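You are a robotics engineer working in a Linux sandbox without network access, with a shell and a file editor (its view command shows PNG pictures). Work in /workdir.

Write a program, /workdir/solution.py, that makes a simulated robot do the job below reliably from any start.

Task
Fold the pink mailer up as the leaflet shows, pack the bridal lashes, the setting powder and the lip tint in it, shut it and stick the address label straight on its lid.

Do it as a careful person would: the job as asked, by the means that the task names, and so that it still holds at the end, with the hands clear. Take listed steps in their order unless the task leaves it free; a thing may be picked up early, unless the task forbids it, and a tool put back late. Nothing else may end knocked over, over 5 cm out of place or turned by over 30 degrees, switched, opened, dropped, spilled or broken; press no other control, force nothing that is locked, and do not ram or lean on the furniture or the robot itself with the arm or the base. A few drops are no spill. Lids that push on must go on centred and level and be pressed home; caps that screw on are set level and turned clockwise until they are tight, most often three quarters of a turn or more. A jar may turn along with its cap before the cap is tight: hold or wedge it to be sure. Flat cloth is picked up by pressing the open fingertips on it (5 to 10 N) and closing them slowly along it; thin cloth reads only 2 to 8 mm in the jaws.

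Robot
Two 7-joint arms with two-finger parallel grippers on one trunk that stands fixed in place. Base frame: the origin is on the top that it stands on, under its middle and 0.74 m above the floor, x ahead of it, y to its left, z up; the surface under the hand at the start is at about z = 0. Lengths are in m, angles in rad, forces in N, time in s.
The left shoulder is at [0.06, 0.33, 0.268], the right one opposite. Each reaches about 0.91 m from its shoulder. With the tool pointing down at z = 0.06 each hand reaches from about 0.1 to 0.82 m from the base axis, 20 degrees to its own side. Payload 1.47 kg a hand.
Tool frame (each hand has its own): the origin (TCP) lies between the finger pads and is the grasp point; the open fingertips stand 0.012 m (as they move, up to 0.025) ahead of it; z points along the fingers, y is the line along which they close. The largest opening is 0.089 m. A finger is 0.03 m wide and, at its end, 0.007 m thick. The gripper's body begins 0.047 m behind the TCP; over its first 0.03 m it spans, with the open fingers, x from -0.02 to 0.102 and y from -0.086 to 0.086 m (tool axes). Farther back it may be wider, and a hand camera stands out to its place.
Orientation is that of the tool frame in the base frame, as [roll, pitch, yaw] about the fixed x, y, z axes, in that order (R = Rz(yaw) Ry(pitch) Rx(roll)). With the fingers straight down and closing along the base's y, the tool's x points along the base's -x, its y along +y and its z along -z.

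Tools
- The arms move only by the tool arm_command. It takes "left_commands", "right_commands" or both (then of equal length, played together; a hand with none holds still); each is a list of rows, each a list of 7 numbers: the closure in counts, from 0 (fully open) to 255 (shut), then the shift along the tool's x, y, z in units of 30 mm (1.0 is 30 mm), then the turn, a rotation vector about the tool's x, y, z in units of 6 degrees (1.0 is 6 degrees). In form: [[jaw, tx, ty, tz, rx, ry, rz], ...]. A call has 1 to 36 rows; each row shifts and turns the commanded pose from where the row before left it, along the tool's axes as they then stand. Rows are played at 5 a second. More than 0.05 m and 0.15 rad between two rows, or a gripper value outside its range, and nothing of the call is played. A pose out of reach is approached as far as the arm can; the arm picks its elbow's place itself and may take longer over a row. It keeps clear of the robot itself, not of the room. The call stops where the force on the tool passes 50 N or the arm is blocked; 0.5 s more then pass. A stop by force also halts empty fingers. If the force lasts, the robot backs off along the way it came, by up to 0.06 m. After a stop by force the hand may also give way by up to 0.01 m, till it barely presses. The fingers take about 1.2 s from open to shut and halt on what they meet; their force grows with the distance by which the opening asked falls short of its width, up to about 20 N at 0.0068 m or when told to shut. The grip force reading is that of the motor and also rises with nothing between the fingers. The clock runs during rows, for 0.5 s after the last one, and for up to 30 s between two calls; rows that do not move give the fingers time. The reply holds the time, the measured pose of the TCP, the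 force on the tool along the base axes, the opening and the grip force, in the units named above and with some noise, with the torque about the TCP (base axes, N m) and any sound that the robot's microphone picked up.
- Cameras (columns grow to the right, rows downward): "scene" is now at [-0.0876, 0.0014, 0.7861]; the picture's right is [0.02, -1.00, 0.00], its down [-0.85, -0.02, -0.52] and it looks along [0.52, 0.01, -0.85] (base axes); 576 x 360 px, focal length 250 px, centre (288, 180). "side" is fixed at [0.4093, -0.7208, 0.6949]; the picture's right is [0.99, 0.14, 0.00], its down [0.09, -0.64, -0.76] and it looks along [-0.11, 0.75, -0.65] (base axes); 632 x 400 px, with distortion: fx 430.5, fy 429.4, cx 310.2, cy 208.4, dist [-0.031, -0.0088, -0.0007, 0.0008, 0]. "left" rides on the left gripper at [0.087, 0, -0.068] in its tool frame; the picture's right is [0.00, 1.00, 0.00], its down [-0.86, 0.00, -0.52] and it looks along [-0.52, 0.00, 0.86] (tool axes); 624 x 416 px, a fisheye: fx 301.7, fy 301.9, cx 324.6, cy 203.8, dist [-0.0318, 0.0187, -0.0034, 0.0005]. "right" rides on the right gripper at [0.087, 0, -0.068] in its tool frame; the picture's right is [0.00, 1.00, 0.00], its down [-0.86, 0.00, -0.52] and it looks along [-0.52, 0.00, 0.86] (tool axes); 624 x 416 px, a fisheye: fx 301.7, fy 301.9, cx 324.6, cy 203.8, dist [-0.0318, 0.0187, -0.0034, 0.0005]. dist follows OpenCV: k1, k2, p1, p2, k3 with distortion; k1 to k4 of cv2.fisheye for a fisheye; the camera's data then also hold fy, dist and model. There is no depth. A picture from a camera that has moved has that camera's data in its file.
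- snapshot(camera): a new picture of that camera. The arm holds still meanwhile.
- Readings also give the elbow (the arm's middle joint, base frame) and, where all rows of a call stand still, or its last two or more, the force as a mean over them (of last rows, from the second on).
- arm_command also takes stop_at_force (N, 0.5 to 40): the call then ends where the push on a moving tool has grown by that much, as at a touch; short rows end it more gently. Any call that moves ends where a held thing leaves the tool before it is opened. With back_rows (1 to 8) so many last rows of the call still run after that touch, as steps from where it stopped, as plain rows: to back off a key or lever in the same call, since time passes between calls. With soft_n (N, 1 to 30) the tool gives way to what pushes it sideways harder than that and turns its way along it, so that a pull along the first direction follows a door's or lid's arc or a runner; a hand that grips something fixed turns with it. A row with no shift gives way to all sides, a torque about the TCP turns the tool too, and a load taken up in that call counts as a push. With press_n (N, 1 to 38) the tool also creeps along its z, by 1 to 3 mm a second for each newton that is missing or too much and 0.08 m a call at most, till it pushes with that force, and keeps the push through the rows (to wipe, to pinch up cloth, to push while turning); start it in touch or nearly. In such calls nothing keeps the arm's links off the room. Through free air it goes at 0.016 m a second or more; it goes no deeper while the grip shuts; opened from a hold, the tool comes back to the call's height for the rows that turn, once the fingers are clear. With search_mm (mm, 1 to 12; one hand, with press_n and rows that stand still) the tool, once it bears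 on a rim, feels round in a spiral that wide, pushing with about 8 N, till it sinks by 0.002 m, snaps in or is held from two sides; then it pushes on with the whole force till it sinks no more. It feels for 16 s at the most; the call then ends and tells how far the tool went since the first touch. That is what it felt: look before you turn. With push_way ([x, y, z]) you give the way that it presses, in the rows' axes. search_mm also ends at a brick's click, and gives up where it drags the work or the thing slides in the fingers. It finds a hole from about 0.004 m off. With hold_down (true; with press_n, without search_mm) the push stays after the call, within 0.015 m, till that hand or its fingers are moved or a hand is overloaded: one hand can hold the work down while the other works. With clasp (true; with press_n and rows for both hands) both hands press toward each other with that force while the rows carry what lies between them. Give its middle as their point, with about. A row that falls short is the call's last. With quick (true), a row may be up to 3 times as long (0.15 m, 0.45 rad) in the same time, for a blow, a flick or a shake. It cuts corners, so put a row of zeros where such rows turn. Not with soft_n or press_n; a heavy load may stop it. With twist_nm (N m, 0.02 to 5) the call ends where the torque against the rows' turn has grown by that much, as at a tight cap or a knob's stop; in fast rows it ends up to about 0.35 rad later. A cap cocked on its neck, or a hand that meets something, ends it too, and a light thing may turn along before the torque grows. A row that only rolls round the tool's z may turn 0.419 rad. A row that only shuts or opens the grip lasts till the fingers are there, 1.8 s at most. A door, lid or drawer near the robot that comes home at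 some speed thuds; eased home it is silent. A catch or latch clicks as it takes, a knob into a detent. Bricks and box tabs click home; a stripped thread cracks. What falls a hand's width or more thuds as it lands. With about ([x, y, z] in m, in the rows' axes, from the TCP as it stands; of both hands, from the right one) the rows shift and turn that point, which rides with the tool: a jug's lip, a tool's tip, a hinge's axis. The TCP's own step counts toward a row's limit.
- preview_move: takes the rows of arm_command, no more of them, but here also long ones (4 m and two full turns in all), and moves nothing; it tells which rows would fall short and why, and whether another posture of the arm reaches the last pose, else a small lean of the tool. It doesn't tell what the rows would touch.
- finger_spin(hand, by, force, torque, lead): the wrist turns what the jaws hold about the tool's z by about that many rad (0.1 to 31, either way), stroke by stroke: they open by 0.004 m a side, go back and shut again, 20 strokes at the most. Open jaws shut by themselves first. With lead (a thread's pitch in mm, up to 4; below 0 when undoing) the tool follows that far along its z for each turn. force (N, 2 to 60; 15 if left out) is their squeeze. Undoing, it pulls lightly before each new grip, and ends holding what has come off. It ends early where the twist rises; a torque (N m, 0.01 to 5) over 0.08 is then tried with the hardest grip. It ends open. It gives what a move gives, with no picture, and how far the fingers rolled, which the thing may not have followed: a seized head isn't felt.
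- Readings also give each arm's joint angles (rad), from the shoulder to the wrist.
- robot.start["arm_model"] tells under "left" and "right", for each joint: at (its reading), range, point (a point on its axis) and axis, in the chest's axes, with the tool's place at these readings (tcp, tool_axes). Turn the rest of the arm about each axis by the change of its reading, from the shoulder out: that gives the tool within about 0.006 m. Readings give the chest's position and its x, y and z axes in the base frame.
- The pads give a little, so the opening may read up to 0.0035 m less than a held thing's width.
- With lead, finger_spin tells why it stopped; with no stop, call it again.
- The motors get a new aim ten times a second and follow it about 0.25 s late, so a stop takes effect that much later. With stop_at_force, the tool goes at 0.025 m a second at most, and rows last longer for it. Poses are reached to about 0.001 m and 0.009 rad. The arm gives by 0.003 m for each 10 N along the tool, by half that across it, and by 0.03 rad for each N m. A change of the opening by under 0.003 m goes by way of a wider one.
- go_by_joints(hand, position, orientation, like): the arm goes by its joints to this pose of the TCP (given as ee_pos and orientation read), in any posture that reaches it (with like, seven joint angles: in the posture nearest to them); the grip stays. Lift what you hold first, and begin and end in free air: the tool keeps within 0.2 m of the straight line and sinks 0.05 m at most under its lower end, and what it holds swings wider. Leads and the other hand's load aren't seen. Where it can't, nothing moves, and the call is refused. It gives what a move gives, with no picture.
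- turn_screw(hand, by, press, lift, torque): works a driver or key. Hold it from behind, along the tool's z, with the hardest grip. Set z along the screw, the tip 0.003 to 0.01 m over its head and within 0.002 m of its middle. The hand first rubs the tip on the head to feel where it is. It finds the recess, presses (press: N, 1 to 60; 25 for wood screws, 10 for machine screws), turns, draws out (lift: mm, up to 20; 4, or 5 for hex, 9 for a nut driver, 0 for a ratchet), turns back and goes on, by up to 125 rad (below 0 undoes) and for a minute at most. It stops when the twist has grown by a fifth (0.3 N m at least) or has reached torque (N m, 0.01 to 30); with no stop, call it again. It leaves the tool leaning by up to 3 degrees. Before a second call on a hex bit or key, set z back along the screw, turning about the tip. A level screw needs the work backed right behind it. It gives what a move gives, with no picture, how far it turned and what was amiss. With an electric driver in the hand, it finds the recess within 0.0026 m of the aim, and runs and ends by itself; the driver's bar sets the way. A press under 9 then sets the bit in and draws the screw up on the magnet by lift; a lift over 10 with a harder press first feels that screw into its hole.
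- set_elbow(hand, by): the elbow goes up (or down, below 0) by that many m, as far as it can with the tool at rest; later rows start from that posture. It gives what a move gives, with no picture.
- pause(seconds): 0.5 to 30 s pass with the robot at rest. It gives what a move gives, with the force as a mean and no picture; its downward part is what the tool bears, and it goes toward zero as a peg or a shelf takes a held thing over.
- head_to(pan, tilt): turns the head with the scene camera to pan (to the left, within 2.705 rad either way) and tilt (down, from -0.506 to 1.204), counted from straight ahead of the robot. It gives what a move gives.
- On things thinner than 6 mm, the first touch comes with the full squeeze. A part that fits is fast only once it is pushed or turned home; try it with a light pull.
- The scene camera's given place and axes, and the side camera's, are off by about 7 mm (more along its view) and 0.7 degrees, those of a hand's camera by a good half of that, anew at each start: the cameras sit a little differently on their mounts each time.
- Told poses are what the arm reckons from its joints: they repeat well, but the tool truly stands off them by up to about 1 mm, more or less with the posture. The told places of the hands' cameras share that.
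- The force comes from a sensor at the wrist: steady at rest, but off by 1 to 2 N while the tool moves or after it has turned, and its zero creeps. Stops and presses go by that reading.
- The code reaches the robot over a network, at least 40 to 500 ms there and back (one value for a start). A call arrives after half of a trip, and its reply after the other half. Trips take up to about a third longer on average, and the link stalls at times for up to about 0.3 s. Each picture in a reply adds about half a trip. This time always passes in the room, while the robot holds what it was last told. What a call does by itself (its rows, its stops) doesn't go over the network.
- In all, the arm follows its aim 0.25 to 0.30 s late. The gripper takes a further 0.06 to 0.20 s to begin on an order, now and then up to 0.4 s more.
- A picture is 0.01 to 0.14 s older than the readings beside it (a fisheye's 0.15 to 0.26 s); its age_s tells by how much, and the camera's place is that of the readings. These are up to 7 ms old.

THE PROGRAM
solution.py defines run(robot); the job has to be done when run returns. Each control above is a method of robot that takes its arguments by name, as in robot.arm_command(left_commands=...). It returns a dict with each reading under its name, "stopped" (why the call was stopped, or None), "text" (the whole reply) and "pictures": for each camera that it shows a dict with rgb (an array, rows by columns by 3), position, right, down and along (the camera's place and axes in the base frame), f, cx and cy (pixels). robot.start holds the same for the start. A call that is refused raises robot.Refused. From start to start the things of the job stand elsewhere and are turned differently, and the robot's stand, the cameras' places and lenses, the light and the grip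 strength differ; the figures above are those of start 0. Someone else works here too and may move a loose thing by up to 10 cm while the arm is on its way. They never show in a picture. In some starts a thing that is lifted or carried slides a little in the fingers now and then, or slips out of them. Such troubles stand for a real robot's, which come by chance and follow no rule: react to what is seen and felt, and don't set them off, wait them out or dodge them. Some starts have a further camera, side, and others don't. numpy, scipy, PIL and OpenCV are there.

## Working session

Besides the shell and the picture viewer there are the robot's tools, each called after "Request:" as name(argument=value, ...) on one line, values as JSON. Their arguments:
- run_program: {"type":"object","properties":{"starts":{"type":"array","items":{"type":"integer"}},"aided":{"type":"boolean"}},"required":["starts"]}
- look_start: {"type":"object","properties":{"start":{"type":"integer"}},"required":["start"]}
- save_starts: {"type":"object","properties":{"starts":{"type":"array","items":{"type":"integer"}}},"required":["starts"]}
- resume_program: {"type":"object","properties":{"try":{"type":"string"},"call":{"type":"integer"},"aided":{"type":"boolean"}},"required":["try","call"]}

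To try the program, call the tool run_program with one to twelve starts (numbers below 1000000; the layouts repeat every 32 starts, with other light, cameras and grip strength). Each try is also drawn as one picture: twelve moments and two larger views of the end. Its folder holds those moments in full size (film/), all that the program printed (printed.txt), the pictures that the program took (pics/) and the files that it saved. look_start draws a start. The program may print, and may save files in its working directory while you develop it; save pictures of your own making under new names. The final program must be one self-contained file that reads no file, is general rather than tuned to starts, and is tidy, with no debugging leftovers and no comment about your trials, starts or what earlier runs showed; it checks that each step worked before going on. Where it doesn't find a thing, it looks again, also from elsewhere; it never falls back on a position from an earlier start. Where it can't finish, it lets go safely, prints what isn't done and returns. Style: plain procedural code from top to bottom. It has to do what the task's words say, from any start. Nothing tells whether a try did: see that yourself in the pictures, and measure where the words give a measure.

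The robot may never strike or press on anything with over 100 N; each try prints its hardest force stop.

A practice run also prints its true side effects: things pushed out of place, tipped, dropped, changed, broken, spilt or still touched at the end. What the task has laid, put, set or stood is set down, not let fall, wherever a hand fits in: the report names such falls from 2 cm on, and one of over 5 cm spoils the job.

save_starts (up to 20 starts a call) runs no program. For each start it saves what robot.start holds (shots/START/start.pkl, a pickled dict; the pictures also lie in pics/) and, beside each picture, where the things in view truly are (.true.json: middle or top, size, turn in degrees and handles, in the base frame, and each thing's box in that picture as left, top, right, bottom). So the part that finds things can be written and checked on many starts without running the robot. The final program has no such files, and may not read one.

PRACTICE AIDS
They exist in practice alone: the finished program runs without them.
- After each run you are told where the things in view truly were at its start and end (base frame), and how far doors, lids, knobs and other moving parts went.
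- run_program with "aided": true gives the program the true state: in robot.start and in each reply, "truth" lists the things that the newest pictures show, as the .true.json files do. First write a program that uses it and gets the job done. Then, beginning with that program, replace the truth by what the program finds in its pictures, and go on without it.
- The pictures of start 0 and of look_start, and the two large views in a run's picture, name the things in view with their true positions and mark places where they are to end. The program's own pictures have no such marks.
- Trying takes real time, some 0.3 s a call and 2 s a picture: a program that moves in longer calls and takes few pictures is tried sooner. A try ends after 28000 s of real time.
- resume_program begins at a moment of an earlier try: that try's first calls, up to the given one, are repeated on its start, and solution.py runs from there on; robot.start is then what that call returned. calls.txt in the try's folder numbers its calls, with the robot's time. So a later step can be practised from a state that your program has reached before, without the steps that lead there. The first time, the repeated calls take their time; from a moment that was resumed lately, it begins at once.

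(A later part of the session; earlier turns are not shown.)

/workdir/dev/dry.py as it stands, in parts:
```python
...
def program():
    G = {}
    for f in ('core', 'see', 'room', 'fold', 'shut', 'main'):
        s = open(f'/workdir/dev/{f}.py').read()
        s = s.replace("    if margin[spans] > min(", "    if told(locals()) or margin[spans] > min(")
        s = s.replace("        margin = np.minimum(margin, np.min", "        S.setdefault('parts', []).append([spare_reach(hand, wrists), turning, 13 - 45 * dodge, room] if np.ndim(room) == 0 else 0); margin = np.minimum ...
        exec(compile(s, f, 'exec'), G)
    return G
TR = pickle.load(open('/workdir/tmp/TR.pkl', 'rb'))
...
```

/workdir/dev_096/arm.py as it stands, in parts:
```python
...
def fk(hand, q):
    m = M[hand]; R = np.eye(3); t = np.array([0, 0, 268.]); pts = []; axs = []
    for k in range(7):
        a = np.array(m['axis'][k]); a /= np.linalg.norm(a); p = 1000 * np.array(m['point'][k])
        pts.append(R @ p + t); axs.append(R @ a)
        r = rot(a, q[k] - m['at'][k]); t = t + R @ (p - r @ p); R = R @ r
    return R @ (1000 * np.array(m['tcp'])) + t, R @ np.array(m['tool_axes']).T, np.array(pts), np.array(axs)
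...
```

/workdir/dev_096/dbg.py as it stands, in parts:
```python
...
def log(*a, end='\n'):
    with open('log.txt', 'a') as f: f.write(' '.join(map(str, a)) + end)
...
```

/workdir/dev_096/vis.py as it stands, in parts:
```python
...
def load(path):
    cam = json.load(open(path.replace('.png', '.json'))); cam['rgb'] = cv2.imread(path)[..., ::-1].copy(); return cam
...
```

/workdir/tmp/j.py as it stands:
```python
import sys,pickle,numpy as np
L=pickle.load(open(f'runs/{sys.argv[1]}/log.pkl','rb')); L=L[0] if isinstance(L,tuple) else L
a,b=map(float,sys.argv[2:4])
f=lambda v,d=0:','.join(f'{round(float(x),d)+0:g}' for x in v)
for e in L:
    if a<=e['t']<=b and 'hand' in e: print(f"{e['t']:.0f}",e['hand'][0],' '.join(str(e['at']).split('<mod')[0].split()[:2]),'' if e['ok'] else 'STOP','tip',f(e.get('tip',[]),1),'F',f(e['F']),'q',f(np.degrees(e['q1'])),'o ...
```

```bash
cd /workdir; python3 - <<'E'
import cv2,numpy as np
d='runs/097_start1/'
a=[cv2.resize(cv2.imread(d+f),(760,480),interpolation=cv2.INTER_CUBIC) for f in ('film/08_133s.png','film/09_155s.png','pics/114_scene.png','pics/115_side.png')]
cv2.imwrite('tmp/o.png',np.vstack([np.hstack(a[:2]),np.hstack(a[2:])]))
E
sed -n 70,84p runs/097_start1/calls.txt | cut -c1-200
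```

```text
70 115.0 s pause
71 115.1 s snapshot
72 115.2 s snapshot
73 115.3 s snapshot
74 124.3 s arm_command
75 125.4 s pause
76 125.5 s snapshot
77 125.6 s snapshot
78 125.7 s snapshot
79 127.1 s arm_command
80 131.4 s arm_command
81 132.6 s arm_command
82 133.8 s arm_command
83 135.1 s arm_command
84 136.3 s arm_command
```

View /workdir/tmp/o.png

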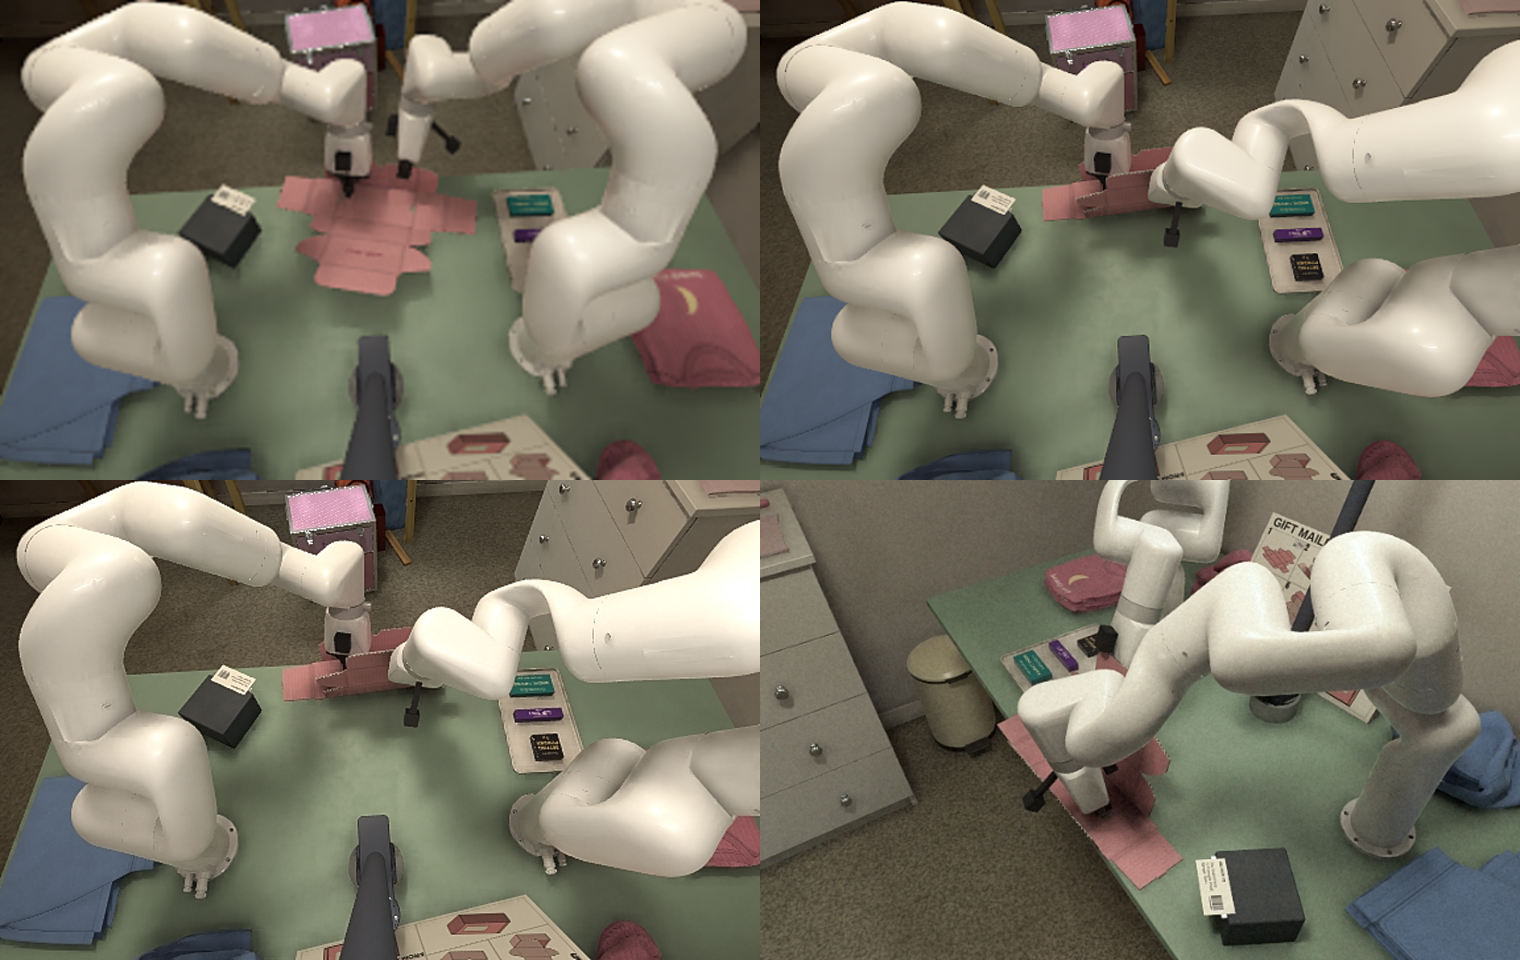

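```bash
cd /workdir; python3 dev/mk.py "from=097_start1:raise the back" stop=lock slow=push_back; python3 tmp/j.py 097_start10 485 503; python3 tmp/j.py 097_start11 830 852; grep -A30 "^# fold the other" runs/097_start11/log.txt | cut -c1-150
```

```text
resume 097_start1 call 70 ('raise the back wall', 115.0) ['69 114.0 s arm_command', '70 115.0 s pause', '71 115.1 s snapshot', '72 115.2 s snapshot', '73 115.3 s snapshot']
492 r fold_wing:1190  tip -59.6,76.1,107.3 F 0,-2,4 q 105,-49,-83,167,22,-14,58 o9.2
502 r fold_wing:1193  tip -151.6,63.2,118.2 F 0,1,0 q 78,-48,-78,166,14,8,55 o56.4
831 l travel:277 fold_wing:1187  tip -186.9,132.8,71.3 F 0,0,-2 q 20,22,-14,122,54,73,69 o55.4
840 l fold_wing:1190  tip -60.9,85.1,110.9 F 5,4,6 q 30,12,-5,129,63,62,78 o16.6
850 l fold_wing:1193  tip -151.2,64.2,117.3 F 1,-1,-3 q 23,5,-10,137,54,68,75 o56.2
# fold the other wing t806.0
  loc t814 (298,-81,-99) tf=5/-8 lwt=84/90 liw=95/90 rwt=84/90 riw=95/90 d=1.5,-0.6,-0.1 b1.6 0s
  elbow t820 right 7,-45,47,170,66,46,99 -> 34,-35,19,173,44,30,114
  room fold_wing:1186 298,-81,-99 -31 -> 288,-71,-94 14,3
  loc t827 (289,-71,-94) fw=90/90 bw=86/84 lwt=84/90 liw=95/90 rwt=84/90 riw=95/90 d=1.1,-0.1,-0.0 b0.6 0s
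  FAIL the wing was not caught fold_wing:1195 <module>:74
  at fail t850 L(-151,64,117)F(1,1,-3)o56.2 R(0,-53,40)F(0,-1,2)o3.2 fw=90/90 bw=82/84 lwt=84/90 liw=96/90 llw=103/0 rwt=84/90 riw=96/90 d=1.2,-1.1,1.
  loc t861 (262,-80,-76) tf=6/-8 lwt=84/90 llw=103/0 rwt=84/90 riw=96/90 d=-1,-2.9,-0.1 b4.5 1s
  room fold_wing:1186 262,-80,-76 8 -> 272,-70,-81 13,3
  FAIL the wing was not caught fold_wing:1195 <module>:74
  at fail t892 L(-150,65,116)F(0,1,-2)o56.9 R(0,-52,40)F(0,-2,2)o3.2 fw=90/90 bw=82/84 lwt=84/90 liw=96/90 llw=104/0 rwt=84/90 riw=96/90 d=-0.3,0,0.9
  loc t904 (249,-91,-65) l=-24/-4 tf=6/-8 lwt=84/90 llw=103/0 rwt=83/90 riw=96/90 d=-1.2,-1,-0.1 b3.2 2s
  room fold_wing:1186 249,-91,-65 -23 -> 269,-71,-80 12,7
  loc t918 (269,-68,-79) fw=90/90 bw=82/72 l=-24/-4 lwt=84/90 liw=96/90 rwt=83/90 riw=96/90 d=1.1,0.6,-0.8 b1.0 0s
  loc t942 (269,-68,-79) fw=89/90 bw=82/72 lwt=84/90 liw=96/90 rwt=83/90 riw=96/90 d=0.7,0.6,-1.3 b1.0 1s
# bend the tuck flap t941.5
  room bend_tuck:1209 269,-68,-79 -5 -> 249,-48,-114 7,15
  loc t951 (248,-47,-113) fw=90/90 bw=82/72 lwt=84/90 liw=96/90 rwt=83/90 riw=96/90 d=0.7,2.4,-2.0 b1.8 0s
  elbow t980 left 74,-58,-30,149,-25,85,144 -> 45,-49,-10,150,-8,78,125
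  loc t982 (247,-48,-112) fw=89/90 bw=82/72 lwt=83/90 liw=96/90 rwt=83/90 riw=96/90 d=0,2.9,-2.6 tilt=1 b1.8 1s
  FAIL the tuck flap is not bent bend_tuck:1221 <module>:74
  at fail t982 L(-241,-74,235)F(0,1,-1)o88.9 R(-1,-49,40)F(1,0,2)o2.9 fw=89/90 bw=82/72 lwt=83/90 liw=96/90 rwt=83/90 riw=96/90 d=0,2.9,-2.6 tilt=1
  loc t991 (252,-51,-114) l=-37/-13 tf=67/37 lwt=83/90 liw=96/90 rwt=83/90 d=-1.6,-2.4,-1.2 b3.1 0s
  room bend_tuck:1209 252,-51,-114 7 -> 252,-51,-114 7,0
  elbow t1030 left 70,-54,-27,149,-22,83,142 -> 47,-48,-11,149,-8,78,127
  loc t1031 (251,-48,-111) fw=89/90 bw=82/72 lwt=83/90 liw=97/90 rwt=83/90 riw=97/90 d=0,2.3,-2.5 b1.6 2s
  FAIL the tuck flap is not bent bend_tuck:1221 <module>:74
  at fail t1031 L(-236,-73,235)F(1,1,-1)o88.9 R(0,-49,40)F(0,0,2)o2.9 fw=89/90 bw=82/72 lwt=83/90 liw=97/90 rwt=83/90 riw=97/90 d=0,2.3,-2.5
  loc t1042 (255,-51,-113) l=-46/-19 tf=68/43 lwt=83/90 liw=97/90 rwt=83/90 d=-1.5,-2.8,-0.7 b2.9 0s
  room bend_tuck:1209 255,-51,-113 6 -> 255,-61,-113 7,2
  loc t1082 (254,-50,-111) fw=89/90 bw=82/72 lwt=83/90 liw=97/90 rwt=83/90 riw=97/90 d=0.2,2.5,-2.7 tilt=1 b1.9 2s
```

Request:
resume_program(try="097_start1", call=70, aided=true)

```text
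start 1: the program ran to its end; ended at 203 s after 104 calls; force stops 0; side effects: none; picture: runs/098_start1/film.png
truly, at the start (base frame, m): pink mailer middle [0.281, -0.053, 0.002], turned 103.0 degrees; bridal lashes middle [0.375, -0.383, 0.013], turned 89.0 degrees; pink mailer inside top [0.277, -0.053, 0.003], turned 103.0 degrees; setting powder middle [0.219, -0.381, 0.013], turned 89.0 degrees; lip tint middle [0.297, -0.382, 0.014], turned 89.0 degrees; address label middle [0.398, 0.292, 0.076], turned 61.0 degrees; folded pyjama top middle [0.075, -0.622, 0.031], turned 90.0 degrees; folded pyjama top middle [0.078, -0.616, 0.01], turned 89.0 degrees; pink mailer front wall middle [0.365, -0.034, 0.002], turned to 0.0 degrees (shut 90.0, open 0.0); pink mailer right front ear middle [0.339, 0.076, 0.002], turned to -0.0 degrees (shut 90.0, open 0.0); pink mailer left front ear middle [0.388, -0.144, 0.002], turned to -0.0 degrees (shut 90.0, open 0.0); pink mailer right outer wall middle [0.253, 0.072, 0.002], turned to -0.0 degrees (shut 90.0, open 0.0); pink mailer left outer wall middle [0.309, -0.178, 0.002], turned to -0.0 degrees (shut 90.0, open 0.0); pink mailer right wall top middle [0.245, 0.109, 0.002], turned to -0.0 degrees (shut 90.0, open 0.0); pink mailer left wall top middle [0.317, -0.214, 0.002], turned to -0.0 degrees (shut 90.0, open 0.0); pink mailer right inner wall middle [0.237, 0.145, 0.002], turned to -0.0 degrees (shut 90.0, open 0.0)
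truly, at the end (base frame, m): pink mailer middle [0.418, -0.025, 0.002], turned 75.0 degrees; bridal lashes middle [0.375, -0.383, 0.013], turned 89.0 degrees; pink mailer inside top [0.414, -0.024, 0.003], turned 75.0 degrees; setting powder middle [0.219, -0.381, 0.013], turned 89.0 degrees; lip tint middle [0.297, -0.382, 0.014], turned 89.0 degrees; address label middle [0.398, 0.292, 0.076], turned 61.0 degrees; pink mailer right lid wing middle [0.379, 0.096, 0.115], turned to -1.0 degrees (shut 90.0, open 0.0); pink mailer left lid wing middle [0.326, -0.112, 0.116], turned to 1.1 degrees (shut 90.0, open 0.0); label feeder middle [0.345, 0.322, 0.038], turned 61.0 degrees; pink mailer tuck flap middle [0.32, 0.0, 0.19], turned to -1.3 degrees (shut 90.0, open 0.0); pink mailer right back ear middle [0.383, 0.095, 0.035], turned to -39.6 degrees (shut 90.0, open 0.0); pink mailer left front ear middle [0.45, -0.15, 0.033], turned to -1.0 degrees (shut 90.0, open 0.0); pink mailer left inner wall middle [0.367, -0.222, 0.002], turned to -0.0 degrees (shut 90.0, open 0.0); pink mailer right inner wall middle [0.469, 0.171, 0.002], turned to -0.0 degrees (shut 90.0, open 0.0); pink mailer left wall top middle [0.376, -0.186, 0.002], turned to -0.0 degrees (shut 90.0, open 0.0); pink mailer lid middle [0.352, -0.008, 0.116], turned to -27.0 degrees (shut 90.0, open 0.0)
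truly, parts that move: pink mailer front wall turns from 90 (shut) to 0 (open) degrees: 0 at the start, 0 to 136.9 on the way, 72.5 at the end; pink mailer right front ear turns from 90 (shut) to 0 (open) degrees: -0 at the start, -4.3 to -0 on the way, -1 at the end; pink mailer left front ear turns from 90 (shut) to 0 (open) degrees: -0 at the start, -4.3 to -0 on the way, -1 at the end; pink mailer right outer wall turns from 90 (shut) to 0 (open) degrees: -0 at the start, -0 to 1.9 on the way, 0 at the end; pink mailer left outer wall turns from 90 (shut) to 0 (open) degrees: -0 at the start, -0 to 0.9 on the way, 0 at the end; pink mailer right wall top turns from 90 (shut) to 0 (open) degrees: -0 at the start, -0 to -0 on the way, -0 at the end; pink mailer left wall top turns from 90 (shut) to 0 (open) degrees: -0 at the start, -0 to -0 on the way, -0 at the end; pink mailer right inner wall turns from 90 (shut) to 0 (open) degrees: -0 at the start, -0 to -0 on the way, -0 at the end
```

```bash
cd /workdir; grep "push_back" runs/098_start1/log.txt | cut -c1-170 | head -16; python3 tmp/p.py 4 0.62 098_start1:155-168:side
```

```text
  room push_back:957 372,-34,92 -66 -> 412,-24,77 13,10
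  push_back:970 t152 R(-99,193,55)F(0,1,0)o0.0 fw=72/90 bw=33/29 d=0.2,-0.1,0.0
  push_back:970 t153 R(-101,169,90)F(0,1,0)o0.0 fw=72/90 bw=45/29 d=0.2,-0.1,0.0
  push_back:970 t154 R(-101,138,115)F(0,1,0)o0.0 fw=72/90 bw=58/29 l=5/-0 d=0.2,-0.1,0.0
  push_back:970 t155 R(-101,101,130)F(1,2,-1)o0.0 fw=72/90 bw=71/29 l=6/-0 d=0.2,-0.1,0.0
  push_back:970 t156 R(-101,61,133)F(0,1,1)o0.0 fw=72/90 bw=86/29 l=6/-0 llw=4/0 d=0.2,-0.1,0.0
  push_back:970 t159 R(-98,50,122)F(1,1,0)o0.0 fw=72/90 bw=94/29 l=6/-0 llw=4/0 d=0.2,-0.1,0.0
  push_back:970 t160 R(-60,48,108)F(0,1,0)o0.0 fw=72/90 bw=97/29 l=5/-0 d=0.2,-0.1,0.0
  push_back:970 t161 R(10,53,84)F(0,1,0)o0.0 fw=72/90 bw=98/29 l=4/-0 d=0.2,-0.1,0.0
  push_back:970 t162 R(55,52,76)F(0,1,0)o0.0 fw=72/90 bw=100/29 d=0.2,-0.1,0.0
  push_back:970 t164 R(56,40,72)F(0,6,4)o0.0 fw=72/90 bw=111/29 l=-6/-0 d=0.2,-0.1,0.0
  push_back:970 t165 R(58,28,58)F(0,9,5)o0.0 fw=72/90 bw=124/29 l=-33/-0 d=0.2,-0.1,0.0
  push_back:970 t166 R(59,19,40)F(-1,4,12)o0.0 fw=72/90 bw=136/29 l=-54/-0 d=0.2,-0.1,0.0
  push_back:970 t167 R(59,16,35)F(-3,6,18)o0.0 fw=72/90 bw=142/29 l=-61/-0 rbe=-13/0 d=0.2,-0.1,0.0
  push_back:973 t169 L(71,-27,50)F(1,-3,1)o0.0 fw=72/90 bw=144/29 l=-54/-0 rbe=-17/0 d=0.2,-0.1,0.0
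  push_back:973 t170 L(70,-56,150)F(0,-3,1)o0.0 fw=72/90 bw=145/29 l=-38/-0 rbe=-19/0 d=0.2,-0.1,0.0
9 (744, 1568, 3)
```

View /workdir/tmp/o.png

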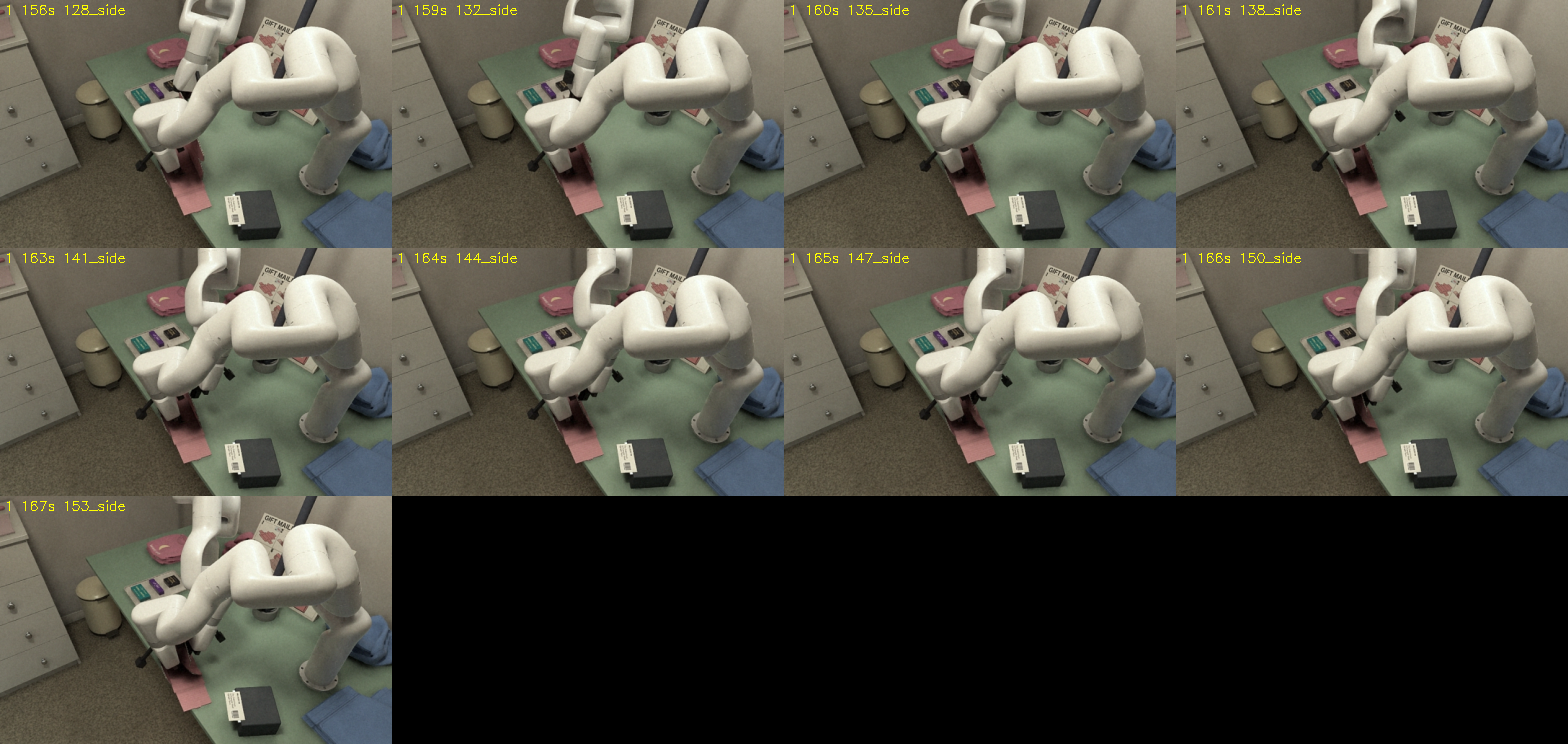

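```bash
cd /workdir; cat > tmp/t1.py <<'E'
import sys; sys.path.insert(0,'dev')
from dry import *
G=program()
print('max',max(np.linalg.norm(fk('left',np.radians([0,0,0,a,0,0,0]))[2][5]-G['SHOULDER']['left']) for a in range(-3,40)), [(a,round(np.linalg.norm(fk('left',np.radians([0,0,0,a,0,0,0]))[2][5]-G['SHOULDER']['left']))) for a in range(0,60,8)])
for l in range(32):
    t=TR[l]['address label']; c=np.r_[1000*np.array(t['centre'][:2]),76]; h='left' if c[1]>0 else 'right'; e=G['LEFTWARD'][h]
    g=G['label_grip'](e,c,t['yaw']); d=lambda by:round(np.linalg.norm(G['wrist'](g)+by-G['SHOULDER'][h]))
    print(l,c[:2].round(),t['yaw'],d(0),d(35*G['heading'](t['yaw']-90)),d(30*e*G['heading'](t['yaw'])),end=' | ' if l%3<2 else '\n')
E
python3 tmp/t1.py; echo; python3 tmp/j.py 097_start5 735 745;python3 tmp/j.py 097_start22 700 790 | grep take_l; python3 tmp/j.py 097_start7 835 860 | grep close_lid | cut -c1-90; grep -A8 "^# bend" runs/097_start7/log.txt | cut -c1-150; grep "find" runs/097_start22/log.txt; python3 - <<'E'
import pickle,numpy as np
L=pickle.load(open('/workdir/runs/097_start22/log.pkl','rb'))[0]
for e in L:
    if e['kind']=='loc' and 'bridal lashes' in e['truth'] and e['t']>450:
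        a=e['after']; t=e['truth']['bridal lashes']; z=(1000*t['centre'][0]-a['x']+1j*(1000*t['centre'][1]-a['y']))*np.exp(-1j*np.radians(a['yaw'])); print(round(e['t']),np.round(z),end='; ')
E
```

```text
max 648.756050023488 [(0, 636), (8, 643), (16, 648), (24, 649), (32, 647), (40, 642), (48, 633), (56, 622)]
0 [313. 386.] 79.0 572 603 580 | 1 [398. 292.] 61.0 648 681 657 | 2 [285. 375.] 126.0 527 560 525
3 [303. 414.] 90.0 572 604 579 | 4 [331. 326.] 70.0 585 617 592 | 5 [407. 290.] 94.0 653 686 652
6 [  73. -189.] -85.0 368 393 384 | 7 [  95. -164.] -63.0 313 334 331 | 8 [  13. -161.] -91.0 437 464 452
9 [  22. -465.] -110.0 344 372 337 | 10 [337. 412.] 104.0 603 636 606 | 11 [  -3. -468.] -106.0 374 402 366
12 [405. 376.] 87.0 660 693 666 | 13 [276. 324.] 107.0 522 555 521 | 14 [288. 357.] 108.0 540 573 541
15 [390. 410.] 114.0 644 677 643 | 16 [  91. -215.] -69.0 317 342 332 | 17 [305. 325.] 54.0 550 581 561
18 [ 101. -183.] -67.0 313 335 330 | 19 [  39. -121.] -87.0 431 455 449 | 20 [288. 421.] 93.0 561 593 568
21 [398. 320.] 116.0 621 653 616 | 22 [382. 285.] 94.0 629 662 628 | 23 [  57. -494.] -82.0 380 408 372
24 [288. 402.] 83.0 552 584 561 | 25 [305. 328.] 83.0 562 595 567 | 26 [344. 365.] 78.0 599 631 607
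27 [283. 340.] 102.0 536 569 537 | 28 [313. 369.] 97.0 572 605 575 | 29 [  24. -496.] -73.0 424 454 417
30 [342. 297.] 117.0 562 595 557 | 31 [361. 364.] 86.0 617 650 623 | 
735 l travel:277 sight:1095  tip 325.1,-209.5,165.5 F 0,1,0 q 57,-39,-47,149,-35,56,28 o88.9
744 l travel:277 take_label:1306 STOP tip 355.9,-251.5,158.2 F -1,1,0 q 4,77,-19,34,11,158,79 o20.3
757 l travel:277 take_label:1306  tip 361.9,-222.7,76.4 F 0,0,0 q 2,83,-12,36,9,151,86 o19.6
760 l take_label:1307  tip 373.3,-189.3,75.9 F 0,0,0 q 6,70,-13,63,8,139,84 o0.4
763 l take_label:1309  tip 372.2,-188.6,120.6 F 0,0,0 q 11,65,-21,66,9,142,99 o0.4
764 l take_label:1310  tip 361,-222.1,145.1 F 0,0,0 q 4,72,-13,46,8,153,85 o0.4
769 l travel:277 take_label:1312  tip 331.7,-169.2,164.7 F 0,0,0 q 9,-32,-1,155,-1,50,1 o0.4
836 l close_lid:1245  tip 15.6,-29.2,85.6 F 0,-1,2 q 10,-24,39,159,33,38,121 o0.0
846 l close_lid:1247  tip 15.5,-74.4,132.2 F 0,0,1 q 20,-48,45,163,35,47,134 o0.0
849 l close_lid:1248  tip 15.5,-43.4,77.1 F -6,0,3 q 12,-33,52,166,36,29,130 o0.0
851 l close_lid:1249  tip 15.2,-11,139.3 F -7,3,8 q 8,-30,36,152,29,50,120 o0.0
854 l close_lid:1250  tip 16.4,-40,71.4 F -2,-1,2 q 11,-23,42,160,35,35,121 o0.0
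858 l let_up:313 close_lid:1252  tip 17.3,-39.2,131.1 F 0,-1,1 q 12,-34,37,156,32,50,122 o
859 r let_up:313 close_lid:1253  tip 104,10.6,83.7 F -4,2,0 q 49,-4,-3,148,33,27,99 o50.0
# bend the tuck flap t782.4
  room bend_tuck:1209 326,126,-87 2 -> 326,106,-62 12,11
  loc t789 (327,106,-62) fw=90/90 bw=91/94 l=-20/-26 d=2,-4.1,-0.4 b1.7 0s
  loc t813 (326,105,-62) fw=90/90 bw=88/94 l=-39/-56 d=2.5,-4.5,0.8 b1.7 1s
# shut the lid t813.4
  room close_lid:1240 326,105,-62 3 -> 306,95,-82 13,9
  loc t819 (306,97,-82) fw=90/90 bw=88/94 d=3.2,-3.1,0.8 b0.9 0s
   ! t852 stopped in row 3 (right hand): the held thing left the tool close_lid:1250 <module>:74
  loc t865 (343,104,-96) tf=67/90 llw=102/90 rlw=103/90 d=-0.4,-4.2,0.4 b1.2 1s
# find the things t0.0
  find addres ('382,286,92', '0.4,0.5,-1.8,0')
  find bridal ('375,-389,90', '-0.3,1.5,0,0')
  find lip ti ('297,-389,90', '0.4,0.7,0,0')
  find settin ('220,-394,90', '0.7,-4.4,0,0')
  find settin None
  find settin None
  find settin None
  find settin None
  find settin ('222,-390,180', '3.2,0.3,0,0')
  find settin ('227,-389,180', '7.9,0.6,0,0')
  find bridal ('376,-390,90', '0.7,0.5,0,0')
  find bridal ('375,-393,90', '0.5,-2.8,0,0')
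  find lip ti ('299,-390,90', '1.5,0.1,0,0')
  find lip ti ('297,-392,90', '0.2,-1.8,0,0')
  find addres ('382,286,94', '0.4,0.5,0,0')
  find addres None
485 (-266+98j); 520 (-28+5j); 556 (-29+5j); 567 (-29+6j); 590 (-29+7j); 596 (-29+6j); 610 (-28+6j); 631 (-28+7j); 658 (-27+7j); 664 (-27+7j); 717 (-28+6j); 744 (-29+6j); 
```

```bash
cd /workdir; cat > tmp/t1.py <<'E'
import sys; sys.path.insert(0,'dev')
from dry import *
G=program()
p,R,pts,ax=fk('left',np.radians([2,83,-12,36,9,151,86])); print(((pts-p)@R).round()[3:], pts.round())
def need(h,g):
    c=g[0]-247*g[1][:,2]; v=c-G['SHOULDER'][h]; a=v@g[1][:,2]; r=np.linalg.norm(v-a*g[1][:,2]); return round(np.hypot(a,r-124))
for l in (22,15,1,5,12):
    t=TR[l]['address label']; c=np.r_[1000*np.array(t['centre'][:2]),76]; h='left'; e=1
    g=G['label_grip'](e,c,t['yaw']); pv=c+36*G['heading'](t['yaw'])+15*G['heading'](t['yaw']-90)
    rot=lambda Rr:(pv+Rr@(g[0]-pv),Rr@g[1])
    print(l,need(h,g),'back',need(h,G['shifted'](g,35*G['heading'](t['yaw']-90))),'up',need(h,G['shifted'](g,[0,0,84])),'yaw',[need(h,rot(G['turn']('z',a))) for a in (-30,-20,-10,10,20,30)],'pitch',[need(h,rot(G['turn'](G['heading'](t['yaw']),a))) for a in (-10,-5,5)])
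E
python3 tmp/t1.py; python3 tmp/p.py 4 0.62 097_start22:415-520:right
```

```text
[[  -0. -175.   90.]
 [  -5.  -76. -247.]
 [  -5.  -76. -247.]
 [   0.    0. -150.]] [[ 60. 330. 268.]
 [ 60. 330. 268.]
 [351. 320. 304.]
 [357. 331. 253.]
 [695. 348. 157.]
 [695. 348. 157.]
 [599. 347.  80.]]
22 602 back 637 up 598 yaw [581, 595, 603, 594, 578, 556] pitch [573, 588, 615]
15 618 back 653 up 614 yaw [594, 609, 617, 610, 595, 573] pitch [589, 604, 631]
1 609 back 644 up 600 yaw [528, 560, 587, 626, 636, 637] pitch [584, 597, 620]
5 627 back 662 up 624 yaw [603, 619, 627, 619, 603, 581] pitch [598, 613, 640]
12 630 back 664 up 623 yaw [565, 592, 614, 638, 639, 630] pitch [602, 617, 641]
12 (774, 1548, 3)
```

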